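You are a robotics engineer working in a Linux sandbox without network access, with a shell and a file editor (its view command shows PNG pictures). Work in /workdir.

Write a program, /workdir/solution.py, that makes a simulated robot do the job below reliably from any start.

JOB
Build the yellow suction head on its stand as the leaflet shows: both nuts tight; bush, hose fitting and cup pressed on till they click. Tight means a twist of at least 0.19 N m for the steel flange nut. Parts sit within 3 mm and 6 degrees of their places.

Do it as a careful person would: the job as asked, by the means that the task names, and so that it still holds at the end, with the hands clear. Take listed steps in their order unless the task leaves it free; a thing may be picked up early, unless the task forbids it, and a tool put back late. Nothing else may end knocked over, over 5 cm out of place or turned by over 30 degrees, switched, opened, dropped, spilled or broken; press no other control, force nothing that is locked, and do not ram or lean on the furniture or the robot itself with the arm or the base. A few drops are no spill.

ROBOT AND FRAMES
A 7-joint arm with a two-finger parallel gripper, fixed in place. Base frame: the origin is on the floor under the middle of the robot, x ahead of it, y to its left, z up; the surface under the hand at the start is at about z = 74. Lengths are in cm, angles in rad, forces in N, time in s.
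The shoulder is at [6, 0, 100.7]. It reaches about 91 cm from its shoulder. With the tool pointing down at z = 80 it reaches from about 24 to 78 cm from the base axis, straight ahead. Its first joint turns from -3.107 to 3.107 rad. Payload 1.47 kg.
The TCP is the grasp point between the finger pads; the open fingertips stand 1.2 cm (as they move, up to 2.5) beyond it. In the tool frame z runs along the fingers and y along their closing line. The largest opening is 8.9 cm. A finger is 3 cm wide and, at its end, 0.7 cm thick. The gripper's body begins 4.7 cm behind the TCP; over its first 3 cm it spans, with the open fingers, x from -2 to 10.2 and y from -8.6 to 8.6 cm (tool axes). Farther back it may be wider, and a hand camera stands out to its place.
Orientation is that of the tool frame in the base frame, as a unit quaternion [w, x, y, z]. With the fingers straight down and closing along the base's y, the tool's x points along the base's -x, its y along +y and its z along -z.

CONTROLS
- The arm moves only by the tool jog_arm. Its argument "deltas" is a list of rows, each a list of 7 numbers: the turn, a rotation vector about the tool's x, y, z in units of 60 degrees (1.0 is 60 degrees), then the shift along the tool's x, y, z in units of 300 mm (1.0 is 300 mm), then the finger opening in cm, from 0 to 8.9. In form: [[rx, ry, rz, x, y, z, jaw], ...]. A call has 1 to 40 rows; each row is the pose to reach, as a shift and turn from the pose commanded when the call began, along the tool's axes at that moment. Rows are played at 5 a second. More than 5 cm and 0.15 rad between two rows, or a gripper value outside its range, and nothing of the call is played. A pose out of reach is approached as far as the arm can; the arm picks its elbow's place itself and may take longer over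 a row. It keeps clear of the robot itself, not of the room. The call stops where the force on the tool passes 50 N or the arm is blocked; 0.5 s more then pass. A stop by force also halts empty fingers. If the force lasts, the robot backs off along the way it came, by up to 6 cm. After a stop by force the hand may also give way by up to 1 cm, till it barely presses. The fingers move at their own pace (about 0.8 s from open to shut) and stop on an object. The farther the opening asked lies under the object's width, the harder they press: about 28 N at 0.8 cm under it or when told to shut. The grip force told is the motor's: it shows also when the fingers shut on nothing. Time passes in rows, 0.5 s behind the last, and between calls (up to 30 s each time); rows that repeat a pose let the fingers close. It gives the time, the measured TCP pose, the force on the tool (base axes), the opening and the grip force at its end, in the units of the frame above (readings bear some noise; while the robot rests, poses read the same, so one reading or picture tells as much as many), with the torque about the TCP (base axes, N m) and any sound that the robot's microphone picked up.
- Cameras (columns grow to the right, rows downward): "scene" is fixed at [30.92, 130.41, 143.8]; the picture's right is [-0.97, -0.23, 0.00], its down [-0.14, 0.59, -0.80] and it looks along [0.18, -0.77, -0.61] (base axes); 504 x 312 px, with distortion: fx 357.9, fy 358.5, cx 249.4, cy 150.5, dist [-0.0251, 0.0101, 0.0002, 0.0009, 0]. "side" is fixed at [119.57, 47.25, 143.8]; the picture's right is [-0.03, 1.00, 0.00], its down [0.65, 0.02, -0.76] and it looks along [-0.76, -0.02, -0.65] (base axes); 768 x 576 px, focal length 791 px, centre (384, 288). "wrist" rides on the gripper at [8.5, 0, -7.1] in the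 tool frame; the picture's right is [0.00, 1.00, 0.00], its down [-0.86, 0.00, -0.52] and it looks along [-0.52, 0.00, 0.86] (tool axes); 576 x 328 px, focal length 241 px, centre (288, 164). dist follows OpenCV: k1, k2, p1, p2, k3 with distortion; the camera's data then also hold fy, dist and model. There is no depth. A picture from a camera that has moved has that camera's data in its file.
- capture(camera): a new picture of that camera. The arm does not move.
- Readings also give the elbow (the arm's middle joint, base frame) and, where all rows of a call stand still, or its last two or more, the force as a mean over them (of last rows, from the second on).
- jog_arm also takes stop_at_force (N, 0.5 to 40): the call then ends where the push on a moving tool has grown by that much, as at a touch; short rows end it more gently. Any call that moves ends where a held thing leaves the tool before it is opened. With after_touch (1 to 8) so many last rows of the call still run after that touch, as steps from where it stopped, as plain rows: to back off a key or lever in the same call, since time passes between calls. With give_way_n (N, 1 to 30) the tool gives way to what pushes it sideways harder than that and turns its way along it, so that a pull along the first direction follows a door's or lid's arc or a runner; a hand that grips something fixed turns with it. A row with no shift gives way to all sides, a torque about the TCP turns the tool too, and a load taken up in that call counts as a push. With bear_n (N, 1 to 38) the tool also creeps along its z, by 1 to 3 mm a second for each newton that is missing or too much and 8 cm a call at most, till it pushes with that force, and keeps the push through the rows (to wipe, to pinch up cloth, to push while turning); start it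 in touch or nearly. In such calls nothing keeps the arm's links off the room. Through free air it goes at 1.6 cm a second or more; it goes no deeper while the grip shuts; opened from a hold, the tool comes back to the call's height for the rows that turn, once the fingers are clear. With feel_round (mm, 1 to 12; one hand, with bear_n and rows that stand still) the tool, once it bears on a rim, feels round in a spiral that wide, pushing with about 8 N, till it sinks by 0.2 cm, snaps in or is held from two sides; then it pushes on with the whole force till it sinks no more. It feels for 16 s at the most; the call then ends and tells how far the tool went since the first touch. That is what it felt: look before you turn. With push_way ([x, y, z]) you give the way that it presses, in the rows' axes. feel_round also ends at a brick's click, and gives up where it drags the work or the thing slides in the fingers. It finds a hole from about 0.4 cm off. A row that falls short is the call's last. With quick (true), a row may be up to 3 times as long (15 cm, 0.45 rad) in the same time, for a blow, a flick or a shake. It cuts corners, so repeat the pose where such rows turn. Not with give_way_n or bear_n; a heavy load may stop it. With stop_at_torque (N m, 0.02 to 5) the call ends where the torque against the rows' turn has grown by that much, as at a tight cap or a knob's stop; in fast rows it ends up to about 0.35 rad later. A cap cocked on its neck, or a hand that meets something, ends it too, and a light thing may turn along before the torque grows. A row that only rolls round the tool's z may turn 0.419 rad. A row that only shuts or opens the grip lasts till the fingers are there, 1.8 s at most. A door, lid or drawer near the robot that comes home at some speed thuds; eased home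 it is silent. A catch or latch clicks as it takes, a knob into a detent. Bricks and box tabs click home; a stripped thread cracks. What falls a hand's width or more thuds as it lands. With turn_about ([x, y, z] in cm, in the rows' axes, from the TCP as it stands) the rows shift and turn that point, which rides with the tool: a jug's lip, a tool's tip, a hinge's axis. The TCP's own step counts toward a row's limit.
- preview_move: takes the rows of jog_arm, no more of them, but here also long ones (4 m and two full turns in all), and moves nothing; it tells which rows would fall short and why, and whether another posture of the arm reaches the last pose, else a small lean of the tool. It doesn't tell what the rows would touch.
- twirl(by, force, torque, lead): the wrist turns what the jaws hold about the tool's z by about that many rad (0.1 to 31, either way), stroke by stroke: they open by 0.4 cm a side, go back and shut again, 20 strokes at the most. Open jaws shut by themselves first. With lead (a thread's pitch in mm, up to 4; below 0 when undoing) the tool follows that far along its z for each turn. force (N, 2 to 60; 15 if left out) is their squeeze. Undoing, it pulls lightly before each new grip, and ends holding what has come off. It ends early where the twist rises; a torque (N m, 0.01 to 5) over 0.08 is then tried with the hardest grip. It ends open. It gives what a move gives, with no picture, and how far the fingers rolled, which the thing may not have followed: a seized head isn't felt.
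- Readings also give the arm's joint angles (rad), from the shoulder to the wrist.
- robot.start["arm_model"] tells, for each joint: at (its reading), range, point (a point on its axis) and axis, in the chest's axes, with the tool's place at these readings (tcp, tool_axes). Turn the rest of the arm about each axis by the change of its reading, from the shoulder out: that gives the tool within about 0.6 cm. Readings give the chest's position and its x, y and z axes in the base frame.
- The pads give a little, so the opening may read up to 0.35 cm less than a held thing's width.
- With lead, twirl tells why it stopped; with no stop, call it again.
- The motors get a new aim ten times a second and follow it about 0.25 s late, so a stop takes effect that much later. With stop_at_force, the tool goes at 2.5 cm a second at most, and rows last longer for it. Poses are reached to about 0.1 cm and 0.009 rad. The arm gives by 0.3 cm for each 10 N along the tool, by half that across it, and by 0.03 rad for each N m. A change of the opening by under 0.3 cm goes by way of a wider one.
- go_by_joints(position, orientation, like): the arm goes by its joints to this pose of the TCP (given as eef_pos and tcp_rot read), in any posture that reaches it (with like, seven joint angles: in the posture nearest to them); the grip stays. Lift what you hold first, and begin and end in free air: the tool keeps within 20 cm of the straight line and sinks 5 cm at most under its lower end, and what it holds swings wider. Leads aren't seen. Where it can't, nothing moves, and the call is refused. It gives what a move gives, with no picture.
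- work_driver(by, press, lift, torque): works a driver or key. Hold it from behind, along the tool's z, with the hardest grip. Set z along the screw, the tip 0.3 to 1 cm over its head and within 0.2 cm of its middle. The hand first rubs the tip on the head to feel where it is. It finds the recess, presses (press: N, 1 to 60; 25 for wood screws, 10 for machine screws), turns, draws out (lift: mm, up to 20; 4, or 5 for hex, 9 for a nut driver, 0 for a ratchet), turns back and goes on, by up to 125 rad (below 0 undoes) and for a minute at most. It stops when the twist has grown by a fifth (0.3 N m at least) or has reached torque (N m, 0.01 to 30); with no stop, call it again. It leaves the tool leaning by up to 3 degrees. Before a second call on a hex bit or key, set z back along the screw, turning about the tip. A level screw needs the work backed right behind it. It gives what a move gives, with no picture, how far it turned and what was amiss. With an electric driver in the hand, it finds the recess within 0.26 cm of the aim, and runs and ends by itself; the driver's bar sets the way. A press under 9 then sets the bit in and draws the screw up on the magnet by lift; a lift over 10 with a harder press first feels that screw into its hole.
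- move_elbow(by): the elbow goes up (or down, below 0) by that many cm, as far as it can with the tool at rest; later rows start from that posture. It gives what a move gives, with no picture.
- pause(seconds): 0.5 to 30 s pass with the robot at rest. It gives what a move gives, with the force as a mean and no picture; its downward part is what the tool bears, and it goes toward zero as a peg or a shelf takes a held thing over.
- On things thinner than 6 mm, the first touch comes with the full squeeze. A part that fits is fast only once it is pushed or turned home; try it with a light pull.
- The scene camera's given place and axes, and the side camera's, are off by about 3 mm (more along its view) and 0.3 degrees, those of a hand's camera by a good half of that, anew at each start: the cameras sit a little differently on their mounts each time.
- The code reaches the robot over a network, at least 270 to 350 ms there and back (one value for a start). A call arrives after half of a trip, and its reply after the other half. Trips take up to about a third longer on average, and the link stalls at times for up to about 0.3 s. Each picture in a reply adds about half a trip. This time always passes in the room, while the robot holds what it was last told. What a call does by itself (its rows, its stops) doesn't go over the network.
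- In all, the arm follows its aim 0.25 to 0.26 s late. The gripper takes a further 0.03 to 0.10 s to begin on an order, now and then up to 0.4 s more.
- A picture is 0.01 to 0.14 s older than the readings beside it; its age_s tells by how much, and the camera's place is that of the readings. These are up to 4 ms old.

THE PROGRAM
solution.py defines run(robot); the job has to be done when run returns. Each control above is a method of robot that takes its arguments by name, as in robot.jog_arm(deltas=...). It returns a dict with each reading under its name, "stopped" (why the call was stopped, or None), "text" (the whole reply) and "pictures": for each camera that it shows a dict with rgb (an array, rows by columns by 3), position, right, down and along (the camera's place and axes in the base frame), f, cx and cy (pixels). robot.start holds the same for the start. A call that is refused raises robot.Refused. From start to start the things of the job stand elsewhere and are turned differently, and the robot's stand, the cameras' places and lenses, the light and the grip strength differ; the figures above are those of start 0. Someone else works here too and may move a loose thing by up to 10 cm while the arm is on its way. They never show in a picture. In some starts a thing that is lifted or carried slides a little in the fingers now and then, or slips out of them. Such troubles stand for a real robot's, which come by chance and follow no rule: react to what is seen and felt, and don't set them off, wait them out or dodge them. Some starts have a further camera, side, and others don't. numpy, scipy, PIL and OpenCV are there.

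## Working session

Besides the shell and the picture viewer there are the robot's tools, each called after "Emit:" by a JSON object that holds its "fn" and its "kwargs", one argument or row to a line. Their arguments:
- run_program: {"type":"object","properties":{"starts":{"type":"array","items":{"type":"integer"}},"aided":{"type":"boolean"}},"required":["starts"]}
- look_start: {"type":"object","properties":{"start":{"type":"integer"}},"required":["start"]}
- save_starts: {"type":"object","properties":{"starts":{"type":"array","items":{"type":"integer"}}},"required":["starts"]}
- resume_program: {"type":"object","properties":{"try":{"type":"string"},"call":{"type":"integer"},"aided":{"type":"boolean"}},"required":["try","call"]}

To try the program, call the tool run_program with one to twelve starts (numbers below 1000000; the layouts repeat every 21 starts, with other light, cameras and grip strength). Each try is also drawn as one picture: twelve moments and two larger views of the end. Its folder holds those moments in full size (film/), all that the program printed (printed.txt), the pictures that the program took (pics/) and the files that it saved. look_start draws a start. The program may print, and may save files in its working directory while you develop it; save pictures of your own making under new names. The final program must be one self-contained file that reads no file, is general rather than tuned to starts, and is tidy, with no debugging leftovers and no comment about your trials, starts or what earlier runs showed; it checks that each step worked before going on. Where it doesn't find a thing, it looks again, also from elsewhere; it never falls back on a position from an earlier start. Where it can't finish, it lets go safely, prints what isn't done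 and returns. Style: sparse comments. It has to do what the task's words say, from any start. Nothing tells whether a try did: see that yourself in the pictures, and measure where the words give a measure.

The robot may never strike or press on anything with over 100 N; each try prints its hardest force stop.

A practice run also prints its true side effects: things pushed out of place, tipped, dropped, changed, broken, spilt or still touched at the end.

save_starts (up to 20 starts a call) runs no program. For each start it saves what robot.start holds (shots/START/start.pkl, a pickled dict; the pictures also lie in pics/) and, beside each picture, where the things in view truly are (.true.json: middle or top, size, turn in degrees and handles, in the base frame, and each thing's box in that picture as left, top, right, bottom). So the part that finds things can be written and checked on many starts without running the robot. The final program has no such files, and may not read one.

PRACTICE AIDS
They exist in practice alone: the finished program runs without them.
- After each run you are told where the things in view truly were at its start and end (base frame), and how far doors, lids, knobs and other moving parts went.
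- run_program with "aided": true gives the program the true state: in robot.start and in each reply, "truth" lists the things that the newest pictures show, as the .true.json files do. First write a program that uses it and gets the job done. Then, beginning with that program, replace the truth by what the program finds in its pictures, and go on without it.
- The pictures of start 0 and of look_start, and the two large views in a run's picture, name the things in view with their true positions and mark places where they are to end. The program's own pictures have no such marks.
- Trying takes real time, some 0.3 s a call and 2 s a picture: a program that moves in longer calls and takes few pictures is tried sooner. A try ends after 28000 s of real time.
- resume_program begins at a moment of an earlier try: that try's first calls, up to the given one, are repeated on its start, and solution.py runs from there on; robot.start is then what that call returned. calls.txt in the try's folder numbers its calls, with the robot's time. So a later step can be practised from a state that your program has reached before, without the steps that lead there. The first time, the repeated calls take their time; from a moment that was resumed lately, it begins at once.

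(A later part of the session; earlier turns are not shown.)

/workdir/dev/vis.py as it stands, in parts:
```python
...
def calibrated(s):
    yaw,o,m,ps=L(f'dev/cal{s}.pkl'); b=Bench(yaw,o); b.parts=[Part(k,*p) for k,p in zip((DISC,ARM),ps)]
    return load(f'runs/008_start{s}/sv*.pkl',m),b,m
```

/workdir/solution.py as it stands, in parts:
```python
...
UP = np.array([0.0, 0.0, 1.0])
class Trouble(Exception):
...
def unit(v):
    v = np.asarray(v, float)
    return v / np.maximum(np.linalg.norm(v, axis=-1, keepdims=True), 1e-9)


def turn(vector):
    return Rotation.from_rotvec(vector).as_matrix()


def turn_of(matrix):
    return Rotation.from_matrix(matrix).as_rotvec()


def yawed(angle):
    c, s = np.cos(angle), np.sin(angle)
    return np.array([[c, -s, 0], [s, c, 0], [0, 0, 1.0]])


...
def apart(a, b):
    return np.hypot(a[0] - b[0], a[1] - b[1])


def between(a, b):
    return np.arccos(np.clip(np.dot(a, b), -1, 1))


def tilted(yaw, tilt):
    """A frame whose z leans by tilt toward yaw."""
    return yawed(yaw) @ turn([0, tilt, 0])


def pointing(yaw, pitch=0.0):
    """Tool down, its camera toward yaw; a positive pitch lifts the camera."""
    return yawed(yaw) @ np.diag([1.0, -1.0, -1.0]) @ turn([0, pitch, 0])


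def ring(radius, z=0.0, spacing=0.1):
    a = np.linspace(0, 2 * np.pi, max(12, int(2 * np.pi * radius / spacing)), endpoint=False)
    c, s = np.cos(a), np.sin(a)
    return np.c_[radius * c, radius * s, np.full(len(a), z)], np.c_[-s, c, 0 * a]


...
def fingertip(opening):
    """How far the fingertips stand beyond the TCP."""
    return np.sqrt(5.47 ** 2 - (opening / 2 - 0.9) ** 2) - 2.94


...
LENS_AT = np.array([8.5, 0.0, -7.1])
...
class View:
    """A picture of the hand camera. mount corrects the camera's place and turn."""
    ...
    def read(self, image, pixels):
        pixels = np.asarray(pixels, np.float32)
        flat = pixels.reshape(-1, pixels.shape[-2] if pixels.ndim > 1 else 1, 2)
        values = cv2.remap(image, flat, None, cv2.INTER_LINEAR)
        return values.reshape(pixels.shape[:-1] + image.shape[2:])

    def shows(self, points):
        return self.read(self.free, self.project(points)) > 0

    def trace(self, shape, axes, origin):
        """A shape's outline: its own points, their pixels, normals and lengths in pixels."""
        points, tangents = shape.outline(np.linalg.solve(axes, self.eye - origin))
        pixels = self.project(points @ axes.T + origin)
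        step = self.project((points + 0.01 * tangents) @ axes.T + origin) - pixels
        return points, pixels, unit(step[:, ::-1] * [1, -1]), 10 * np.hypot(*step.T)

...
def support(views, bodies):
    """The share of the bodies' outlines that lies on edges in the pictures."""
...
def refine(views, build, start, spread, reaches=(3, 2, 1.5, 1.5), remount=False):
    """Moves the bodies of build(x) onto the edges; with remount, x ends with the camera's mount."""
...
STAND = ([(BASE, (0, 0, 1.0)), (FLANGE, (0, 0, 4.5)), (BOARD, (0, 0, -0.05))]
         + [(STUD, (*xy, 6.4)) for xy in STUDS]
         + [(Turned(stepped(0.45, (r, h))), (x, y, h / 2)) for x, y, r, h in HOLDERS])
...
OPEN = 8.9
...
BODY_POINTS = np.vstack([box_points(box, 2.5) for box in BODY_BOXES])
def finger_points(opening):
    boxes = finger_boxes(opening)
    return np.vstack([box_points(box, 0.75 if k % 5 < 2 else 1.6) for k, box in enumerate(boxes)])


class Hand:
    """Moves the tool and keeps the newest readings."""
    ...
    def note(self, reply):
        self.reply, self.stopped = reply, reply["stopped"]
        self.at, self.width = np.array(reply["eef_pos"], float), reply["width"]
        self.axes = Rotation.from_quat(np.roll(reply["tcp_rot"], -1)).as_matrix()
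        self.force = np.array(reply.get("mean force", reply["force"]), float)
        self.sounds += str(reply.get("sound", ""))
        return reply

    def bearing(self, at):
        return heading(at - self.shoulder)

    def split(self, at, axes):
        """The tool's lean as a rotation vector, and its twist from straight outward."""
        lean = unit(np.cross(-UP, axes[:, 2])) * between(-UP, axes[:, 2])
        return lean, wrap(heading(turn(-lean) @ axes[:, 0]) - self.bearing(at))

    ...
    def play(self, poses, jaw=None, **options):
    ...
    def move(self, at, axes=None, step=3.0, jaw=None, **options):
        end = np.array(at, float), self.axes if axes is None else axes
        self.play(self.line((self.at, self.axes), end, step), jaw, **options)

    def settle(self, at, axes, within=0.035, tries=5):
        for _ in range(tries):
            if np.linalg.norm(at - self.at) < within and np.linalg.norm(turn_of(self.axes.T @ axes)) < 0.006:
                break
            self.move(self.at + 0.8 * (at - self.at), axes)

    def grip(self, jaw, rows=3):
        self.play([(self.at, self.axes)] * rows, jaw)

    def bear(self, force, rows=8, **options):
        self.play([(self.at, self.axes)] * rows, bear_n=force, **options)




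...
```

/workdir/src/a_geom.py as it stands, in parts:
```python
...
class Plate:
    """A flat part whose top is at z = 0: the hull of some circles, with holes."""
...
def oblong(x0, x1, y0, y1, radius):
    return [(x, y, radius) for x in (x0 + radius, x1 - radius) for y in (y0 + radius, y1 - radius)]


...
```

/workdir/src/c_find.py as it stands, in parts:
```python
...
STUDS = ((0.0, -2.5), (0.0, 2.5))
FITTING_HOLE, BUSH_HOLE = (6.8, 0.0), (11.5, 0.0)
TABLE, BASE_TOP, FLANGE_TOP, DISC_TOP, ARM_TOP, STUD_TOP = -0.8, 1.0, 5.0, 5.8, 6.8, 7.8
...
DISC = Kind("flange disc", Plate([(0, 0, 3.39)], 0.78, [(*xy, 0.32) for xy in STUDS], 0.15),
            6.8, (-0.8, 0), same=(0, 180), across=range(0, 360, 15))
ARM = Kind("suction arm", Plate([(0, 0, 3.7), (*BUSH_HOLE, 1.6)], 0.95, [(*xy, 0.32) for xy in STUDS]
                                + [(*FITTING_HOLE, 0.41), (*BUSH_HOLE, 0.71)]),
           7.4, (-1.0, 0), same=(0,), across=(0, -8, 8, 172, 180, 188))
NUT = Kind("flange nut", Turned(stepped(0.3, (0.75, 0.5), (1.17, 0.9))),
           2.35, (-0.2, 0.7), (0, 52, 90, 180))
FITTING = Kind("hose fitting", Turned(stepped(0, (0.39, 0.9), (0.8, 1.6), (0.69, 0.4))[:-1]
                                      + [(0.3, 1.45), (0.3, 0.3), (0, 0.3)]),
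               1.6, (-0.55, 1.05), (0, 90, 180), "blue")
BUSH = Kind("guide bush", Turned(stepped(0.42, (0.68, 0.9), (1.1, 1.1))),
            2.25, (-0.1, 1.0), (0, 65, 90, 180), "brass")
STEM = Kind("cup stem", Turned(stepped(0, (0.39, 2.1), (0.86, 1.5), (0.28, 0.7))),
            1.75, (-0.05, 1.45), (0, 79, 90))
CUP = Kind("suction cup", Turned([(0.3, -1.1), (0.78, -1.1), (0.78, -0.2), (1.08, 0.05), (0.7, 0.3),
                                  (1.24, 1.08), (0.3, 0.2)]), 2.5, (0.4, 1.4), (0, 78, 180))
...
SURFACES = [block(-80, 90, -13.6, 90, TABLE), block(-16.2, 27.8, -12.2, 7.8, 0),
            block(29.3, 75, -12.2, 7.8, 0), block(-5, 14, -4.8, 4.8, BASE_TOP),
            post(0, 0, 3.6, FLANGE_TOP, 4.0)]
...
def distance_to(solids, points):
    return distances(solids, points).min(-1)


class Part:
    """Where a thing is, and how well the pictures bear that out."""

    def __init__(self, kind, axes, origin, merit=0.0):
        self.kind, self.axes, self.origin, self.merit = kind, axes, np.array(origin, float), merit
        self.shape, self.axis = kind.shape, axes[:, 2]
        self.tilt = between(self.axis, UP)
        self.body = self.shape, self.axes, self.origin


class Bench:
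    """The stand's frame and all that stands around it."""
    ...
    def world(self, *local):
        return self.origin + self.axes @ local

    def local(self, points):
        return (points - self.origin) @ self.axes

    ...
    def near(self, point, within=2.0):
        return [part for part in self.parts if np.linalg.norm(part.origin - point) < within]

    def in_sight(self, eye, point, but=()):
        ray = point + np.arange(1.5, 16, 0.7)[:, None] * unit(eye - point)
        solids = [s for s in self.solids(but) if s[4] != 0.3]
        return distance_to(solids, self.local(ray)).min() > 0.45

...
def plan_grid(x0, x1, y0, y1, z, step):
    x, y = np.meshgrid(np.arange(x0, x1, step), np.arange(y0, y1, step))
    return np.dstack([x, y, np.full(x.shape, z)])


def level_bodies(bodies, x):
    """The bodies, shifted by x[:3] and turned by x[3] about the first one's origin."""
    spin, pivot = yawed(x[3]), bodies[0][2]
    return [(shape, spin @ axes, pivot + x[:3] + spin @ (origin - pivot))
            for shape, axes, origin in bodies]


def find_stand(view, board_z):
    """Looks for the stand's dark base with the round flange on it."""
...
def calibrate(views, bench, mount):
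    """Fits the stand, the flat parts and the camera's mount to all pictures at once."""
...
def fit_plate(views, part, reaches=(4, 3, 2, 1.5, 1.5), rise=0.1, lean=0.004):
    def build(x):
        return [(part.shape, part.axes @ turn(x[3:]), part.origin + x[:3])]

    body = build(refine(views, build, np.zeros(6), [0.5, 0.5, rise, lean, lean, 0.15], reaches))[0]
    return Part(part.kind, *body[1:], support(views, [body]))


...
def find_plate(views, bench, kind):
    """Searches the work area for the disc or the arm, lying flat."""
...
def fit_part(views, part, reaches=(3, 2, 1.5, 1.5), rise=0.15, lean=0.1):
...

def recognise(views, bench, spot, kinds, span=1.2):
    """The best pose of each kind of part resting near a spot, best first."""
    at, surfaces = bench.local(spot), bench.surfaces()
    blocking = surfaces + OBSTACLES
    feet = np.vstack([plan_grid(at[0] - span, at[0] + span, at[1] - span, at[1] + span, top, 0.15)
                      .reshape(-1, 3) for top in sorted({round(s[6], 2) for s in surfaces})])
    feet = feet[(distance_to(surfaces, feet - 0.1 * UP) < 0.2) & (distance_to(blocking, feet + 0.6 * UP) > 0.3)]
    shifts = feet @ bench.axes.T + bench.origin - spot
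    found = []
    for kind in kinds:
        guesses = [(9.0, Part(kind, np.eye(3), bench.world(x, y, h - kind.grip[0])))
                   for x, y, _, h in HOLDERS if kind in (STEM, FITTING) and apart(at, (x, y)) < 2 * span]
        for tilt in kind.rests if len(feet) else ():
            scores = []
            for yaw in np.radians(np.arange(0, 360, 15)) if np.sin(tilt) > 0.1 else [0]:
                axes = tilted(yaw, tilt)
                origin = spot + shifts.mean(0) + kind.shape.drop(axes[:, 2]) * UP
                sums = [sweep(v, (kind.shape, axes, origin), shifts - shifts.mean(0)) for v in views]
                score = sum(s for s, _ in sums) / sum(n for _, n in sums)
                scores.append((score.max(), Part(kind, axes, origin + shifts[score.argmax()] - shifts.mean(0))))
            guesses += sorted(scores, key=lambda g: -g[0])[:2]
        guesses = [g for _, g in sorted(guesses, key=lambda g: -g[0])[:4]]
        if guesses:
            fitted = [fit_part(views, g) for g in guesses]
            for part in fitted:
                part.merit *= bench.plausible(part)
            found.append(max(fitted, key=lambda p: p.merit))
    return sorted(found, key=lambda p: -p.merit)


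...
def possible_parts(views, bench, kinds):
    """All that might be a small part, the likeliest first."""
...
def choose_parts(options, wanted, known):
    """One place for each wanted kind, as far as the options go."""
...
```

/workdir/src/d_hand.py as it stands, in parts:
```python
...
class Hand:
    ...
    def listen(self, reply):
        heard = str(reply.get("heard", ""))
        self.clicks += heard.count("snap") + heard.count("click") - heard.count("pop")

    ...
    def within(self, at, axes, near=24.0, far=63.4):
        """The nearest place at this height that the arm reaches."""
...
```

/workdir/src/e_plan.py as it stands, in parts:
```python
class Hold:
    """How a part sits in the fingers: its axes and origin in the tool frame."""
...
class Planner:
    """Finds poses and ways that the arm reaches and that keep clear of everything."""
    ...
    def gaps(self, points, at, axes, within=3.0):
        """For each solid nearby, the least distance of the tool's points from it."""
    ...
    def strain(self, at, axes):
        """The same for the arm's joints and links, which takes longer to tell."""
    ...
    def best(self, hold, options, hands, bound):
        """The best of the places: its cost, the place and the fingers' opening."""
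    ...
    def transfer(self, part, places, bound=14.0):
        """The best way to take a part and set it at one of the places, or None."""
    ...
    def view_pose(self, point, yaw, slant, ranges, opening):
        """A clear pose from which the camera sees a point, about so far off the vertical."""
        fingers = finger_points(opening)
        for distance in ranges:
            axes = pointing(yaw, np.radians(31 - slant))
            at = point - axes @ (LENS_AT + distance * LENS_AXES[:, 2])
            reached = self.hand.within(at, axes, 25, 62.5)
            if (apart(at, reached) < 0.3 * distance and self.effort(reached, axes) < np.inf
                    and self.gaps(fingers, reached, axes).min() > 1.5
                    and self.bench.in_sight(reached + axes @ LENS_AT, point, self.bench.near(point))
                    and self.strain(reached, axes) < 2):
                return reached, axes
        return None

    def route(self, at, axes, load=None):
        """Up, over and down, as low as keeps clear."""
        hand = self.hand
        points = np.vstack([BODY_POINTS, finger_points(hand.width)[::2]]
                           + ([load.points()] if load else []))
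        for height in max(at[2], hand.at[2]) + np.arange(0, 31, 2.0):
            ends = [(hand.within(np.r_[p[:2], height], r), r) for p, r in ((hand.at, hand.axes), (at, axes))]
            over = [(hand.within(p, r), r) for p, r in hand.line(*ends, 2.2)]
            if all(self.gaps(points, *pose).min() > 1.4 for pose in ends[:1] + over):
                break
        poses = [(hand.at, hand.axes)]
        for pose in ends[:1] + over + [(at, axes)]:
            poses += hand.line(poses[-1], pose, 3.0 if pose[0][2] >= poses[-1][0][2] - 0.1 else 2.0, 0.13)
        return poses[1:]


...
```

```bash
cd /workdir; python3 - <<'E'
s=open('src/e_plan.py').read()
s=s.replace('''                    and self.gaps(fingers, reached, axes).min() > 1.5
                    and self.bench.in_sight(reached + axes @ LENS_AT, point, self.bench.near(point))
                    and self.strain(reached, axes) < 2):''','''                    and self.gaps(fingers, reached, axes).min() > 1.5 and self.strain(reached, axes) < 2):''')
s=s.replace('''    def route(self, at, axes, load=None):
        """Up, over and down, as low as keeps clear."""
        hand = self.hand
        points = np.vstack([BODY_POINTS, finger_points(hand.width)[::2]]
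''','''    def upright(self, at, opening):
        """The best axes for the tool to point straight down at this place."""
        hold = Hold(None, np.eye(3), np.zeros(3))
        options = self.options(hold, [(pointing(yaw), at) for yaw in np.radians(np.arange(0, 360, 15))])
        place = self.best(hold, options, [(0, opening, finger_points(opening))], np.inf)[1]
        if place is None:
            raise Trouble("no room for the hand")
        return place[0]

    def route(self, at, axes, opening, load=None):
        """Up, over and down, as low as keeps clear."""
        hand = self.hand
        points = np.vstack([BODY_POINTS, finger_points(hand.width)[::2], finger_points(opening)[::2]]
''')
open('src/e_plan.py','w').write(s)
s=open('src/c_find.py').read()
s=s.replace('''def recognise(''','''def at_rest(part):
    """The part at the resting tilt that it is nearest to, if it is near one."""
    rest = min(part.kind.rests, key=lambda tilt: abs(tilt - part.tilt))
    if abs(rest - part.tilt) > (0.04 if part.kind.flat else 0.15 if np.sin(rest) < 0.1 else 0.07):
        return part
    level = turn(unit(np.cross(UP, part.axis)) * (rest - part.tilt))
    return Part(part.kind, level @ part.axes, part.origin, part.merit)


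def fit_again(views, part):
    if part.kind.flat:
        return at_rest(fit_plate(views, part, (3, 2, 1.5, 1.5), lean=0.03))
    part = at_rest(fit_part(views, part))
    return at_rest(fit_part(views, part, (2, 1.5), lean=0.005))


def fit_held(view, part, tool):
    """Follows a part that may have slid between the pads."""
    def build(x):
        return [(part.shape, turn(tool[:, 1] * x[2]) @ part.axes, part.origin + tool @ [x[0], 0, x[1]])]

    down = -UP @ tool
    starts = [np.zeros(3)] + [np.array([down[0] * far, down[2] * far, tip])
                              for far in (0, 0.3, 0.6) for tip in (-0.2, 0, 0.2) if far or tip]
    fits = [refine([view], build, start, [0.1, 0.15, 0.08], (4, 3, 2, 1.5, 1.5)) for start in starts]
    x = max(fits, key=lambda x: support([view], build(x)) - 0.05 * np.linalg.norm(x))
    return Part(part.kind, *build(x)[0][1:], support([view], build(x)))


def recognise(''')
open('src/c_find.py','w').write(s)
E
cat > src/f_job.py <<'E'
class Step:
    """A part's seat in the stand's frame, and how far above it the part first meets what it goes on."""

    def __init__(self, kind, xy, height, sink):
        self.kind, self.seat, self.sink = kind, np.array([*xy, height]), sink
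        self.clicks = kind in (FITTING, BUSH, CUP)
        self.on_arm = xy in (FITTING_HOLE, BUSH_HOLE)


STEPS = [Step(DISC, (0, 0), DISC_TOP, 2.8), Step(ARM, (0, 0), ARM_TOP, 2.0),
         Step(NUT, STUDS[0], ARM_TOP + 0.7, 1.0), Step(NUT, STUDS[1], ARM_TOP + 0.7, 1.0),
         Step(FITTING, FITTING_HOLE, ARM_TOP + 0.55, 0.9), Step(BUSH, BUSH_HOLE, ARM_TOP + 0.1, 0.9),
         Step(STEM, BUSH_HOLE, ARM_TOP + 1.15, 2.1), Step(CUP, BUSH_HOLE, ARM_TOP + 3.7, 0.7)]
# x and y in the stand's frame, the side that the camera looks from, and its slant in degrees.
SURVEY = [(2, 0, 240, 26), (6, 0, 180, 31), (-5, 2, 90, 6), (-4, 13, 90, 3), (9, 14, 90, 3),
          (22, 13, 90, 3), (21, 2, 90, 6), (8, 0, 90, 6), (0, 0, 0, 21), (8, 0, -10, 41)]
BOARD_HEIGHT = 74.8
NUT_PITCH, NUT_TORQUE = 1.0, 0.3
LOOKING = 4.0


class Job:
    def __init__(self, robot):
        self.robot, self.hand = robot, Hand(robot)
        self.mount = np.zeros(6)
        self.bench = self.hold = None
        self.built = {}
        self.hints = []

    def look(self):
        reply = self.robot.capture(camera="wrist")
        self.hand.listen(reply)
        return View(reply["pictures"]["wrist"], self.hand.width, self.mount)

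    def planner(self, *but):
        return Planner(self.hand, self.bench, but)

    def missing(self):
        return [step.kind for step in STEPS if step not in self.built]

    def check_grip(self):
        if self.hold and self.hand.width < self.hold.kind.width - 0.55:
            kind, self.hold = self.hold.kind, None
            raise Trouble(f"the {kind.name} has left the fingers")

    def travel(self, at, axes, jaw=None):
        hand = self.hand
        for _ in range(2):
            hand.play(self.planner().route(at, axes, hand.width if jaw is None else jaw, self.hold), jaw)
            self.check_grip()
            if "force" in hand.stopped or "blocked" in hand.stopped:
                break
            if np.linalg.norm(hand.at - at) < 0.8 and np.linalg.norm(turn_of(hand.axes.T @ axes)) < 0.05:
                return
        raise Trouble(f"the arm didn't get there ({hand.stopped})")

    def lift(self, by=3.0):
        hand = self.hand
        way = unit(UP - hand.axes[2, 1] * hand.axes[:, 1])
        hand.move(hand.within(hand.at + by * way, hand.axes, 22, 64.5), step=0.5, stop_at_force=12)
        self.check_grip()

    def find_bench(self):
        hand, first = self.hand, self.hand.bearing(self.hand.at)
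        for side in (0, 0.5, -0.5, 1.0, -1.0):
            hand.move(np.r_[hand.at[:2], max(hand.at[2], BOARD_HEIGHT + 31)], step=3)
            at = np.r_[(hand.shoulder + yawed(first + side) @ [43, 0, 0])[:2], BOARD_HEIGHT + 31]
            hand.move(at, pointing(first + side, 0.44), step=3, jaw=OPEN)
            self.bench = find_stand(self.look(), BOARD_HEIGHT)
            if self.bench:
                views = self.survey()
                self.bench, mount = calibrate(views, self.bench, self.mount)
                if support(views, self.bench.bodies()) > 0.3:
                    self.mount = mount
                    return views
        self.bench = None
        raise Trouble("the stand wasn't found")

    def survey(self, shift=0):
        views = []
        for x, y, side, slant in SURVEY:
            pose = self.planner().view_pose(self.bench.world(x + shift / 8, y - abs(shift) / 6, 0),
                                            self.bench.yaw + np.radians(side + shift), slant, (24, 28), OPEN)
            if pose:
                self.travel(*pose, OPEN)
                views.append(self.look())
        return views

    def take_stock(self, views):
        bench, missing = self.bench, self.missing()
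        bench.parts = list(self.built.values())
        plates = [find_plate(views, bench, kind) for kind in missing if kind.flat]
        bench.parts += [plate for plate in plates if plate]
        if not self.built and not self.hints:
            self.bench, self.mount = calibrate(views, bench, self.mount)
        bench = self.bench
        small = [kind for kind in dict.fromkeys(missing) if not kind.flat]
        self.hints = [part for part in bench.parts if part not in self.built.values()]
        self.hints += possible_parts(views, bench, small)
        bench.parts += choose_parts(self.hints, [kind for kind in missing if not kind.flat], bench.parts)

    def touch_base(self):
        """Ties the camera's heights to the arm's."""
        hand, spot = self.hand, self.bench.world(10.5, 0, BASE_TOP)
        if self.bench.near(spot, 4):
            return
        at = spot + (fingertip(0) + 0.8) * UP
        self.travel(at + 1.5 * UP, self.planner().upright(at, 0), 0.3)
        hand.move(at - 1.3 * UP, step=0.15, stop_at_force=2)
        hand.bear(3)
        rise = spot[2] + fingertip(hand.width) - hand.at[2]
        self.lift()
        if abs(rise) < 0.5:
            hand.offset[2] += rise
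            hand.at[2] += rise

    def views_of(self, point, ranges=(13.5, 16, 19, 23), count=3):
        """Pictures of a point from sides well apart."""
        hand, planner, options = self.hand, self.planner(), []
        for side in np.radians(np.arange(-135, 136, 22.5)):
            for slant in (32, 15):
                pose = planner.view_pose(point, hand.bearing(point) + side, slant, ranges, LOOKING)
                eye = pose and pose[0] + pose[1] @ LENS_AT
                if pose and self.bench.in_sight(eye, point, self.bench.near(point)):
                    options.append((side, pose, eye - point))
                    break
        chosen = []
        while options and len(chosen) < count:
            def worth(option):
                spread = min([between(unit(option[2]), unit(other[2])) for other in chosen] + [0.8])
                return spread - 0.03 * np.linalg.norm(option[2]) - 0.04 * abs(abs(option[0]) - 0.8)
            chosen.append(options.pop(max(range(len(options)), key=lambda k: worth(options[k]))))
        twist = hand.split(hand.at, hand.axes)[1]
        chosen.sort(key=lambda option: option[0], reverse=twist > 0)
        views = []
        for _, pose, _ in chosen:
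            self.travel(*pose, LOOKING)
            views.append(self.look())
        return views

    def forget(self, point, within=1.5):
        kept = self.built.values()
        self.hints = [hint for hint in self.hints if np.linalg.norm(hint.origin - point) > within]
        self.bench.parts = [part for part in self.bench.parts
                            if part in kept or part not in self.bench.near(point, within)]

    def remember(self, part):
        self.forget(part.origin)
        self.hints.insert(0, part)
        self.bench.parts.append(part)

    def inspect(self, hint):
        """Looks closely at what may be a part."""
        if hint.kind.flat:
            views = self.views_of(hint.origin, (17, 20, 24))
            found = [fit_again(views, hint)] if views else []
        else:
            views = self.views_of(hint.origin)
            kinds = [kind for kind in dict.fromkeys(self.missing()) if not kind.flat]
            found = recognise(views, self.bench, hint.origin, kinds) if len(views) > 1 else []
        self.forget(hint.origin)
        if not found or found[0].merit < 0.3:
            return None, views
        part = fit_again(views, found[0])
        self.remember(part)
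        return part, views

    def find(self, kind):
        for shift in (0, 20, -20, None):
            for _ in range(4):
                hints = [hint for hint in self.hints if hint.kind is kind]
                if hints:
                    part, views = self.inspect(next((h for h in hints if h in self.bench.parts), hints[0]))
                    if part and part.kind is kind:
                        return part, views
            if shift is not None:
                print(f"looking for the {kind.name}")
                self.take_stock(self.survey(shift))
        raise Trouble(f"the {kind.name} wasn't found")

    def take(self, part, views, plan):
        hand, kind = self.hand, part.kind
        at, axes = plan.hold.pose(*plan.start)
        way = unit(UP - axes[2, 1] * axes[:, 1])
        self.travel(hand.within(at + 3 * way, axes, 22, 64.5), axes, plan.open_at_start)
        view = self.look()
        self.forget(part.origin)
        if view.shows(part.origin) and support([view], [part.body]) < 0.35 * support(views, [part.body]):
            raise Trouble(f"the {kind.name} isn't where it was")
        part = fit_again(views + [view], Part(kind, *plan.start))
        at, axes = plan.hold.pose(part.axes, part.origin)
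        hand.move(at, axes, step=0.3, stop_at_force=4)
        if hand.stopped and hand.at[2] > at[2] + 0.25:
            self.remember(part)
            raise Trouble(f"the fingers met something beside the {kind.name}")
        if not hand.stopped:
            hand.settle(at, axes, stop_at_force=4)
        hand.grip(kind.width - 1.3, 5)
        if abs(hand.width - kind.width) > 0.3:
            hand.grip(plan.open_at_start)
            self.remember(part)
            raise Trouble(f"the grip on the {kind.name} failed")
        self.hold = Hold(kind, plan.hold.axes, (part.origin - hand.at) @ hand.axes * [1, 0, 1])
        self.lift()

    def follow_slide(self):
        hand = self.hand
        thought = self.hold.part(hand.at, hand.axes)
        seen = fit_held(self.look(), thought, hand.axes)
        moved = np.linalg.norm(seen.origin - thought.origin) > 0.15 or between(seen.axis, thought.axis) > 0.07
        if moved and seen.merit > 0.25:
            self.hold = Hold(seen.kind, hand.axes.T @ seen.axes, (seen.origin - hand.at) @ hand.axes)

    def hover(self, axes, origin):
        """Brings the held part to this pose, from above."""
        self.travel(*self.hold.pose(axes, origin + 1.2 * UP))
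        self.follow_slide()
        at, tool = self.hold.pose(axes, origin)
        self.hand.move(at, tool, step=0.3, stop_at_force=4)
        self.hand.settle(at, tool, stop_at_force=4)
        self.check_grip()

    def let_go(self, opening):
        self.hand.grip(opening, 4)
        self.hold = None
        self.lift()

    def free_places(self, kind, tilt):
        """Poses in which a part can rest on a clear, flat patch."""
        solids = np.array(self.bench.solids())
        room = 1.5 + (kind.shape.radius + 1 if not kind.flat else 3.5)
        spots = []
        for floor in (0.0, TABLE):
            grid = plan_grid(-8, 27, -11, 16, floor, 1.0).reshape(-1, 3)
            around = grid[:, None] + ring(room - 1.2, -0.2, 2)[0]
            good = (distance_to(solids[solids[:, 6] > floor + 0.1], grid + 0.1 * UP) > room)
            good &= (distance_to(SURFACES, around) < 0).all(1)
            spots += [self.bench.world(*spot) for spot in grid[good]]
        chosen = []
        for spot in sorted(spots, key=lambda spot: abs(apart(spot, self.hand.shoulder) - 52)):
            if len(chosen) < 3 and all(apart(spot, other) > 7 for other in chosen):
                chosen.append(spot)
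        frames = [tilted(yaw, tilt) @ yawed(spin) for yaw in np.radians(np.arange(0, 360, 30))
                  for spin in ((0, np.pi) if np.sin(tilt) > 0.1 else (0,))]
        drop = kind.shape.thickness if kind.flat else kind.shape.drop(frames[0][:, 2])
        return [(frame, spot + drop * UP) for spot in chosen for frame in frames]

    def set_down(self, axes, origin, opening):
        self.hover(axes, origin + 0.8 * UP)
        self.hand.move(self.hand.at - 1.4 * UP, step=0.1, stop_at_force=2)
        kind = self.hold.kind
        self.let_go(opening)
        self.remember(Part(kind, axes, origin, 1.0))

    def seat_of(self, step):
        if not step.on_arm:
            return self.bench.world(*step.seat)
        arm = self.built[STEPS[1]]
        return np.r_[(arm.origin + arm.axes[:, 0] * step.seat[0])[:2], self.bench.origin[2] + step.seat[2]]

    def fetch(self, step):
        """Takes the step's part so that it can go on its seat, turning it over first if need be."""
        kind = step.kind
        end = self.seat_of(step) + (0.55 if kind is NUT else 0) * UP
        seats = [(self.bench.axes @ yawed(spin), end) for spin in kind.same]
        for _ in range(4):
            part, views = self.find(kind)
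            planner = self.planner(part)
            plan = planner.transfer(part, seats)
            if plan:
                self.take(part, views, plan)
                return plan
            for tilt in (rest for rest in kind.rests if rest < part.tilt + 0.3):
                plan = plan or planner.transfer(part, self.free_places(kind, tilt))
            if not plan:
                break
            self.take(part, views, plan)
            self.set_down(*plan.end, plan.open_at_end)
        raise Trouble(f"no way to take the {kind.name}")

    def put_on(self, step, plan):
        hand, seat, clicks = self.hand, self.seat_of(step), self.hand.clicks

        def rise():
            self.check_grip()
            return self.hold.part(hand.at, hand.axes).origin[2] - seat[2]

        def lower(force):
            hand.move(hand.at - (rise() + 0.4) * UP, step=0.1, stop_at_force=force)

        for twist in (0, 0.02, -0.02):
            self.hover(yawed(twist) @ plan.end[0], seat + (step.sink + 0.4) * UP)
            lower(3)
            if rise() > step.sink - 0.25:
                hand.bear(6, 4, feel_round=4)
            if rise() < step.sink - 0.2 or hand.clicks > clicks:
                break
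            self.lift(1.5)
        else:
            raise Trouble(f"the {step.kind.name} didn't go on")
        if step.kind is not NUT and hand.clicks == clicks:
            if rise() > 0.15:
                lower(6)
            for force in (7, 11) if step.clicks else ():
                if hand.clicks == clicks:
                    hand.bear(force)
        self.let_go(plan.open_at_end)

    def follow_stand(self, views):
        """The board is loose on the table and may have been nudged."""
        bench, arm = self.bench, self.built.get(STEPS[1])
        bodies = bench.bodies()
        x = refine(views, lambda x: level_bodies(bodies, x), np.zeros(4), [0.15, 0.15, 0.002, 0.01])
        moved = Bench(bench.yaw + x[3], level_bodies([(None, bench.axes, bench.world(0, 0, 1))], x)[0][2] - UP)
        for step, part in self.built.items():
            self.built[step] = Part(part.kind, yawed(x[3]) @ part.axes, moved.world(*bench.local(part.origin)))
            bench.parts.remove(part)
        if arm:
            self.built[STEPS[1]] = fit_plate(views, self.built[STEPS[1]], (3, 2, 1.5, 1.5), 0.01)
        moved.parts = bench.parts + list(self.built.values())
        self.bench = moved

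    def on_seat(self, step, views=None):
        """The step's part if it shows on or over its seat, and the pictures."""
        if views is None:
            ghost = Part(step.kind, self.bench.axes, self.seat_of(step) + 0.5 * step.sink * UP)
            self.bench.parts.append(ghost)
            try:
                views = self.views_of(ghost.origin, (15, 18, 22))
            finally:
                self.bench.parts.remove(ghost)
            self.follow_stand(views)
        fit = fit_plate if step.kind.flat else fit_part
        fits = [fit(views, Part(step.kind, self.bench.axes, self.seat_of(step) + rise * UP), lean=0.05)
                for rise in np.arange(0, step.sink + 0.2, 0.35)]
        part = max(fits, key=lambda part: part.merit)
        there = part.merit > 0.25 and apart(part.origin, self.seat_of(step)) < 0.4
        return (part if there else None), views

    def seated(self, step, part):
        return np.linalg.norm(part.origin - self.seat_of(step)) < 0.25 and part.tilt < 0.09

    def tighten(self, step, nut):
        hand = self.hand
        at = nut.origin + (fingertip(NUT.width) - 0.05) * UP
        axes = self.planner().upright(at, LOOKING)
        self.travel(at + 2.5 * UP, axes, LOOKING)
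        hand.move(at, axes, step=0.3, stop_at_force=4)
        if hand.stopped:
            raise Trouble("the fingers met something beside the nut")
        hand.settle(at, axes)
        hand.grip(NUT.width - 1.3, 5)
        for _ in range(5):
            hand.note(self.robot.twirl(by=18, force=20, torque=NUT_TORQUE, lead=NUT_PITCH))
            if hand.stopped:
                break
        tight = "rose" in hand.stopped
        self.let_go(LOOKING)
        return tight

    def press(self, part):
        """Pushes on a part's top with the shut fingertips till it clicks."""
        hand, clicks = self.hand, self.hand.clicks
        top = 0 if part.kind.flat else part.shape.high
        at = part.origin + (top + fingertip(0) + 0.7) * UP
        axes = self.planner().upright(at, 0)
        self.travel(at + 1.5 * UP, axes, 0.3)
        hand.move(at - 1.0 * UP, axes, step=0.15, stop_at_force=3)
        for force in (7, 12, 18):
            if hand.clicks <= clicks:
                hand.bear(force)
        self.lift()

    def recover(self):
        self.lift()
        if self.hold:
            kind, planner = self.hold.kind, self.planner()
            hands = [(0, kind.width + 1.0, finger_points(kind.width + 1.0))]
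            for tilt in kind.rests:
                options = planner.options(self.hold, self.free_places(kind, tilt))
                _, place, opening = planner.best(self.hold, options, hands, np.inf)
                if place:
                    return self.set_down(*place, opening)
            self.hand.move(self.hand.at - 20 * UP, step=0.4, stop_at_force=3)
            self.let_go(kind.width + 1.0)

    def build(self, step):
        hand, part = self.hand, None
        clicks = hand.clicks + step.clicks
        for attempt in range(8):
            try:
                if attempt:
                    self.recover()
                    part = self.on_seat(step)[0]
                if not part:
                    self.put_on(step, self.fetch(step))
                    part = self.on_seat(step)[0]
                if not part:
                    raise Trouble(f"the {step.kind.name} isn't on its seat")
                fast = True
                if step.kind is NUT:
                    fast = self.tighten(step, part)
                    part = self.on_seat(step)[0]
                elif hand.clicks < clicks or not self.seated(step, part):
                    self.press(part)
                    part, fast = self.on_seat(step)[0], hand.clicks >= clicks
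                if not (part and fast and self.seated(step, part)):
                    raise Trouble(f"the {step.kind.name} isn't home")
                self.built[step] = part
                self.bench.parts.append(part)
                print(f"{step.kind.name}: done")
                return
            except (Trouble, self.robot.Refused) as trouble:
                print(trouble)
        raise Trouble(f"gave up on the {step.kind.name}")

    def clear_away(self):
        if self.bench:
            self.recover()
            self.travel(self.bench.world(6, -3, 25), pointing(self.hand.bearing(self.bench.origin)), OPEN)


def run(robot):
    job = Job(robot)
    try:
        job.take_stock(job.find_bench())
        job.touch_base()
        for step in STEPS:
            job.build(step)
    except (Trouble, robot.Refused) as trouble:
        print(f"{trouble}; not done: {', '.join(kind.name for kind in job.missing())}")
    try:
        job.clear_away()
    except (Trouble, robot.Refused) as trouble:
        print(trouble)
E
cat > dev/trace.py <<'E'


import pickle,time,functools,sys
np.set_printoptions(precision=2, suppress=True, linewidth=200)
T=dict(n=0,truth=None,job=None,calls=0,t=0)
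def _loc(p):
    j=T['job']; return j.bench.local(p) if j.bench else p
def _fmt(x):
    if isinstance(x,Part):
        s=f"<{x.kind.name[-4:]} {_loc(x.origin)} t{np.degrees(x.tilt):.0f} m{x.merit:.2f}"
        c=[t for t in T['truth'] or [] if t['name'].endswith(x.kind.name) and np.linalg.norm(x.origin-t['centre'])<(6 if x.kind is ARM else 3)]
        if c:
            t=min(c,key=lambda t:np.linalg.norm(x.origin-t['centre'])); o=x.origin+x.axes@([4.7,0,-.5] if x.kind is ARM else [0,0,-.4] if x.kind is DISC else [0,0,0])
            s+=f" e{o-t['centre']} tt{t['tilt']}"
        return s+'>'
    if isinstance(x,Plan):
        at,ax=x.hold.pose(*x.start); at2,ax2=x.hold.pose(*x.end); j=T['job']; g=lambda a,r:f"lean{np.degrees(between(r[:,2],-UP)):.0f} tw{np.degrees(j.hand.split(a,r)[1]):.0f}"
        return f"<plan rho{np.degrees(between(x.hold.axes[:,2],-UP)):.0f} o{x.hold.origin} take {g(at,ax)} {x.open_at_start:.1f} put {g(at2,ax2)} {x.open_at_end:.1f} end{_loc(x.end[1])}>"
    if isinstance(x,Step): return x.kind.name
    if isinstance(x,View): return f"v{x.n}"
    if isinstance(x,(list,tuple)): return '['+' '.join(map(_fmt,x[:4]))+']'
    if isinstance(x,np.ndarray): return ''
    return '' if x is None else str(x)[:30]
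def _wrap(owner,name,show=lambda a,r:_fmt(r)):
    f=owner[name] if isinstance(owner,dict) else getattr(owner,name)
    def g(*a,**k):
        t0=time.process_time(); r=f(*a,**k); print(f"  [{T['calls']} {T['t']:.0f}s] {name} {show(a,r)} cpu{time.process_time()-t0:.0f}",flush=True); return r
    if isinstance(owner,dict): owner[name]=g
    else: setattr(owner,name,g)
class Spy:
    def __init__(s,r): s.r=r; s.start=r.start; s.Refused=r.Refused
    def __getattr__(s,name):
        def f(**k):
            r=getattr(s.r,name)(**k); T['calls']+=1; T['t']=r.get('t',T['t']); j=T['job']
            if name=='capture':
                T['truth']=r.get('truth'); T['n']+=1; h=j.hold
                pickle.dump(dict(pic=r['pictures']['wrist'],w=j.hand.width,truth=r.get('truth'),p=j.hand.at,R=j.hand.axes,mount=j.mount,hold=h and (h.kind.name,h.axes,h.origin),bench=j.bench and (j.bench.yaw,j.bench.origin)),open(f"v{T['n']:03d}.pkl",'wb'))
            elif r.get('stopped') or r.get('heard') or 'bear_n' in k or name=='twirl' or 'short' in r['text']:
                ex=[l[:110] for l in r['text'].split('\n') if not l.startswith(('t:','eef','tcp','force','mean','torque','width','grasp','joint','elbow','chest','stops so','strokes'))]
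                ex=' | '.join(ex).replace('the force on the tool changed by as much as was asked; the commanded pose now lies on the r','touch')
                print(f"    [{T['calls']}] {name[:5]} {({a:b for a,b in k.items() if a not in('deltas','push_way')})} at{_loc(r['eef_pos']+j.hand.offset)} F{np.array(r.get('mean force',r['force']))} w{r['width']} {ex}")
            return r
        return f
_look=Job.look
def look(s):
    v=_look(s); v.n=T['n']; return v
Job.look=look
_init=Job.__init__
def init(s,r): T['job']=s; _init(s,r)
Job.__init__=init
_wrap(Job,'take_stock',lambda a,r:' '.join(map(_fmt,a[0].bench.parts))+f" o{a[0].bench.origin} mount{a[0].mount[:3]}")
_wrap(Job,'touch_base',lambda a,r:a[0].hand.offset)
_wrap(Job,'inspect',lambda a,r:_fmt(a[1])+' -> '+_fmt(r))
_wrap(Job,'on_seat',lambda a,r:_fmt(r)+f" off{(r[0].origin-a[0].seat_of(a[1])) if r[0] else ''} o{a[0].bench.origin}")
_wrap(Job,'take',lambda a,r:f"w{a[0].hand.width} o{a[0].hold.origin} q{a[0].hand.joints}")
_wrap(Planner,'transfer')
_wrap(globals(),'fit_held',lambda a,r:f"v{a[0].n} {_fmt(r)} d{(r.origin-a[1].origin)@a[2]} a{np.degrees(between(r.axis,a[1].axis)):.1f} m0 {support([a[0]],[a[1].body]):.2f}")
_rec=recognise
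def recognise(views,*a,**k):
    r=_rec(views,*a,**k)
    if sys._getframe(1).f_code.co_name=='inspect': print('     rec',[(p.kind.name[-4:],round(float(p.merit),2),round(np.degrees(p.tilt))) for p in r[:3]])
    return r
_run=run
def run(robot): _run(Spy(robot))
E
cat > mk.sh <<'E'
cd /workdir; if [ "$1" = final ]; then cat src/*.py > solution.py; else cat src/*.py dev/trace.py > solution.py; fi; python3 -m py_compile solution.py
E
sh mk.sh
```

```text
(no output)
```

Emit:
{"fn": "run_program", "kwargs": {
  "starts": [7],
  "aided": true
}}

```text
start 7: the program ran to its end; ended at 538 s after 193 calls; force stops 0; side effects: none; picture: runs/013_start7/film.png
truly, at the start (base frame, cm): flange disc middle [43.5, 29.4, 75.2], turned -35.0 degrees; suction arm middle [21.8, 57.6, 76.1], turned 45.0 degrees; cup stem middle [49.1, 42.0, 76.9], turned 102.0 degrees; steel flange nut middle [23.5, 46.8, 75.5], turned -45.0 degrees; steel flange nut middle [27.7, 42.6, 75.5], turned -45.0 degrees; guide bush middle [48.2, 35.2, 75.8], turned -97.0 degrees; hose fitting middle [53.5, 44.9, 75.4], turned 124.0 degrees; suction cup middle [31.9, 38.3, 75.9], turned -45.0 degrees; riser block middle [50.3, 21.7, 75.4], turned -43.0 degrees; jig plate middle [65.3, 15.7, 77.1], turned -45.0 degrees; card jig board middle [65.0, 14.9, 75.1], turned -45.0 degrees; brass clamp nut middle [70.6, 0.6, 75.5], turned -45.0 degrees; end stop middle [74.6, 4.6, 75.8], turned -50.0 degrees; toe clamp middle [79.2, 8.5, 75.9], turned -45.0 degrees
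truly, at the end (base frame, cm): flange disc middle [43.5, 29.4, 75.2], turned -35.0 degrees; suction arm middle [21.9, 57.7, 76.1], turned 45.0 degrees; cup stem middle [49.1, 42.1, 76.9], turned 102.0 degrees; steel flange nut middle [23.5, 46.9, 75.5], turned -45.0 degrees; steel flange nut middle [27.7, 42.7, 75.5], turned -45.0 degrees; guide bush middle [48.3, 35.3, 75.8], turned -97.0 degrees; hose fitting middle [53.5, 44.9, 75.4], turned 124.0 degrees; suction cup middle [32.0, 38.4, 75.9], turned -45.0 degrees; flange stand middle [35.3, 47.9, 78.7], turned -45.0 degrees; suction head board middle [34.7, 45.4, 75.5], turned -45.0 degrees; grey spacer middle [56.8, 54.5, 74.8], turned -45.0 degrees; riser block middle [50.3, 21.7, 75.4], turned -43.0 degrees; metal card middle [62.0, 53.8, 74.3], turned -45.0 degrees; grey spacer middle [61.0, 58.7, 74.8], turned -45.0 degrees
74 -4.55 17.3 ] w0.02 
    [128] jog_a {'stop_at_force': 12} at[ 0.3  -0.01  7.33] F[ 0.4 -0.3  0.4] w0.39 stopped in row 5: the held thing left the tool; the commanded pose is now the measured one
  [134 381s] on_seat [<disc [ 0.16 -0.01  5.46] t8 m0.31> [v47 v48 v49]] off[ 0.1  -0.12 -0.34] o[32.12 50.87 74.72] cpu1
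the flange disc isn't home
  [141 398s] on_seat [<disc [-0.15 -0.06  5.48] t4 m0.31> [v50 v51 v52]] off[-0.15  0.06 -0.32] o[32.14 50.89 74.72] cpu0
    [144] jog_a {'bear_n': 7} at[0.05 0.1  7.23] F[ 0.65 -2.14  5.2 ] w0.03 
    [145] jog_a {'bear_n': 12} at[0.05 0.1  7.23] F[ 0.21 -4.72 11.32] w0.03 
    [146] jog_a {'bear_n': 18} at[0.05 0.12 7.23] F[-1.51 -6.27 17.31] w0.03 
    [147] jog_a {'stop_at_force': 12} at[-0.07 -0.12  7.43] F[-0.8  0.1 -0.6] w0.4 stopped in row 5: the held thing left the tool; the commanded pose is now the measured one
  [153 431s] on_seat [<disc [0.13 0.03 5.46] t7 m0.31> [v53 v54 v55]] off[ 0.11 -0.07 -0.34] o[32.14 50.88 74.72] cpu1
the flange disc isn't home
  [160 446s] on_seat [<disc [0.12 0.02 5.44] t7 m0.31> [v56 v57 v58]] off[ 0.1  -0.07 -0.36] o[32.14 50.88 74.72] cpu1
    [163] jog_a {'bear_n': 7} at[0.27 0.17 7.23] F[ 0.23 -1.05  4.3 ] w0.0 
    [164] jog_a {'bear_n': 12} at[0.26 0.18 7.23] F[-0.68 -3.26 11.28] w0.0 
    [165] jog_a {'bear_n': 18} at[0.26 0.19 7.22] F[-2.4  -6.26 17.25] w0.0 
    [166] jog_a {'stop_at_force': 12} at[ 0.22 -0.04  7.29] F[ 0.  -0.7  1.5] w0.41 stopped in row 5: the held thing left the tool; the commanded pose is now the measured one
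  [172 480s] on_seat [<disc [ 0.14 -0.    5.47] t8 m0.32> [v59 v60 v61]] off[ 0.1  -0.1  -0.33] o[32.14 50.91 74.72] cpu0
the flange disc isn't home
  [179 496s] on_seat [<disc [0.13 0.06 5.44] t7 m0.31> [v62 v63 v64]] off[ 0.14 -0.05 -0.36] o[32.15 50.9  74.72] cpu1
    [182] jog_a {'bear_n': 7} at[0.13 0.25 7.22] F[-0.91 -0.72  5.65] w0.01 
    [183] jog_a {'bear_n': 12} at[0.13 0.25 7.22] F[-2.26 -3.14 11.55] w0.01 
    [184] jog_a {'bear_n': 18} at[0.13 0.27 7.21] F[-3.59 -6.1  17.08] w0.01 
    [185] jog_a {'stop_at_force': 12} at[0.25 0.08 7.27] F[ 0.7 -0.6  2.3] w0.4 stopped in row 4: the held thing left the tool; the commanded pose is now the measured one
  [191 531s] on_seat [<disc [0.14 0.01 5.45] t8 m0.32> [v65 v66 v67]] off[ 0.1  -0.09 -0.35] o[32.15 50.92 74.72] cpu1
the flange disc isn't home
gave up on the flange disc; not done: flange disc, suction arm, flange nut, flange nut, hose fitting, guide bush, cup stem, suction cup
```

```bash
cd /workdir; head -32 runs/013_start7/printed.txt | cut -c1-330
```

```text
  [48 110s] take_stock <disc [23.3  -7.19  0.8 ] t0 m0.00 e[-0.02 -0.15 -0.07] tt0> < arm [-12.01  -7.23   1.73] t0 m0.00 e[-0.01 -0.08 -0.15] tt0> <ting [19.39 10.9   0.65] t0 m0.73 e[ 0.   -0.08 -0.02] tt0> <bush [22.55  0.29  0.93] t3 m0.64 e[ 0.03 -0.12 -0.15] tt0> < nut [-3.21 -9.02  0.68] t2 m0.62 e[-0.06 -0.1  -0.09] tt0>
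    [50] jog_a {'stop_at_force': 2} at[10.56  0.04  3.77] F[0.1 0.8 0.2] w0.25 stopped in row 16: touch
    [51] jog_a {'bear_n': 3} at[10.52  0.1   3.74] F[-0.48 -0.47  2.98] w0.07 
  [52 155s] touch_base [ 0.    0.   -0.27] cpu0
  [58 169s] inspect <disc [23.3  -7.19  0.8 ] t0 m0.00 e[-0.02 -0.15 -0.07] tt0> -> [<disc [23.29 -7.21  0.74] t0 m0.77 e[-0.04 -0.15 -0.14] tt0> [v23 v24 v25]] cpu0
  [58 169s] transfer  cpu5
  [58 169s] transfer  cpu6
no way to take the flange disc
  [65 197s] on_seat [<disc [ 0.13 -0.03  5.45] t8 m0.29> [v26 v27 v28]] off[ 0.07 -0.12 -0.35] o[32.08 50.78 74.72] cpu0
    [68] jog_a {'bear_n': 7} at[0.12 0.02 7.25] F[-0.51 -0.89  5.2 ] w0.01 
    [69] jog_a {'bear_n': 12} at[0.12 0.03 7.24] F[-1.53 -3.06 11.42] w0.01 
    [70] jog_a {'bear_n': 18} at[0.12 0.05 7.24] F[-2.8  -5.44 16.65] w0.01 
  [77 231s] on_seat [<disc [ 0.11 -0.02  5.44] t7 m0.31> [v29 v30 v31]] off[ 0.06 -0.1  -0.36] o[32.09 50.81 74.72] cpu1
the flange disc isn't home
  [84 246s] on_seat [<disc [ 0.12 -0.01  5.45] t7 m0.31> [v32 v33 v34]] off[ 0.08 -0.1  -0.35] o[32.09 50.8  74.72] cpu0
    [87] jog_a {'bear_n': 7} at[0.11 0.1  7.26] F[-0.39 -1.65  5.95] w0.0 
    [88] jog_a {'bear_n': 12} at[0.11 0.12 7.26] F[-1.59 -3.05 11.72] w0.0 
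    [89] jog_a {'bear_n': 18} at[0.11 0.12 7.26] F[-2.09 -4.61 16.89] w0.0 
    [90] jog_a {'stop_at_force': 12} at[ 0.12 -0.11  7.28] F[ 0.  -0.6  3. ] w0.38 stopped in row 4: the held thing left the tool; the commanded pose is now the measured one
  [96 281s] on_seat [<disc [ 0.18 -0.    5.47] t9 m0.31> [v35 v36 v37]] off[ 0.12 -0.13 -0.33] o[32.11 50.83 74.72] cpu0
the flange disc isn't home
  [103 296s] on_seat [<disc [0.18 0.   5.47] t9 m0.30> [v38 v39 v40]] off[ 0.13 -0.13 -0.33] o[32.1  50.82 74.72] cpu1
    [106] jog_a {'bear_n': 7} at[-0.01  0.06  7.23] F[-1.54 -0.88  5.69] w0.02 
    [107] jog_a {'bear_n': 12} at[-0.02  0.07  7.23] F[-3.33 -2.48 11.32] w0.02 
    [108] jog_a {'bear_n': 18} at[-0.02  0.08  7.22] F[-4.72 -5.59 17.25] w0.02 
    [109] jog_a {'stop_at_force': 12} at[ 0.08 -0.03  7.39] F[-0.1  0.6  0.1] w0.38 stopped in row 5: the held thing left the tool; the commanded pose is now the measured one
  [115 331s] on_seat [<disc [ 0.13 -0.01  5.44] t8 m0.32> [v41 v42 v43]] off[ 0.09 -0.1  -0.36] o[32.13 50.84 74.72] cpu0
the flange disc isn't home
  [122 346s] on_seat [<disc [ 0.18 -0.    5.46] t8 m0.30> [v44 v45 v46]] off[ 0.13 -0.13 -0.34] o[32.12 50.85 74.72] cpu0
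    [125] jog_a {'bear_n': 7} at[0.03 0.09 7.22] F[-1.1  -0.44  4.51] w0.02 
    [126] jog_a {'bear_n': 12} at[0.03 0.1  7.22] F[-3.22 -2.86 11.6 ] w0.02 
    [127] jog_a {'bear_n': 18} at[0.04 0.11 7.21] F[-3.74 -4.55 17.3 ] w0.02 
```

```bash
cd /workdir; cat > /tmp/a.py <<'E'
exec(open('dev/vis.py').read())
for s in (1,6,8,12,14,20):
    vs,b,m=calibrated(s); out=[]
    for th in (0.95,1.1,1.2,1.3):
        STAND[0]=(Plate(oblong(-4.97,13.97,-4.77,4.77,0.1),th-0.03),(0,0,th))
        b2,m2=calibrate(vs,b,m)
        out.append(f"{th}: {support(vs,b2.bodies()[:1]):.3f} all {support(vs,b2.bodies()):.3f} z{b2.origin[2]:.2f}")
    print(s,' | '.join(out))
E
python3 /tmp/a.py
```

```text
1 0.95: 0.612 all 0.612 z74.67 | 1.1: 0.646 all 0.626 z74.66 | 1.2: 0.627 all 0.625 z74.66 | 1.3: 0.563 all 0.610 z74.66
6 0.95: 0.613 all 0.602 z74.76 | 1.1: 0.627 all 0.615 z74.74 | 1.2: 0.606 all 0.611 z74.73 | 1.3: 0.540 all 0.594 z74.73
8 0.95: 0.559 all 0.629 z74.67 | 1.1: 0.619 all 0.645 z74.67 | 1.2: 0.602 all 0.642 z74.67 | 1.3: 0.527 all 0.623 z74.66
12 0.95: 0.573 all 0.618 z74.78 | 1.1: 0.623 all 0.631 z74.76 | 1.2: 0.603 all 0.628 z74.76 | 1.3: 0.527 all 0.609 z74.77
14 0.95: 0.542 all 0.612 z74.72 | 1.1: 0.611 all 0.631 z74.71 | 1.2: 0.592 all 0.629 z74.69 | 1.3: 0.537 all 0.616 z74.70
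20 0.95: 0.524 all 0.630 z74.71 | 1.1: 0.613 all 0.651 z74.70 | 1.2: 0.586 all 0.646 z74.70 | 1.3: 0.493 all 0.625 z74.70
```

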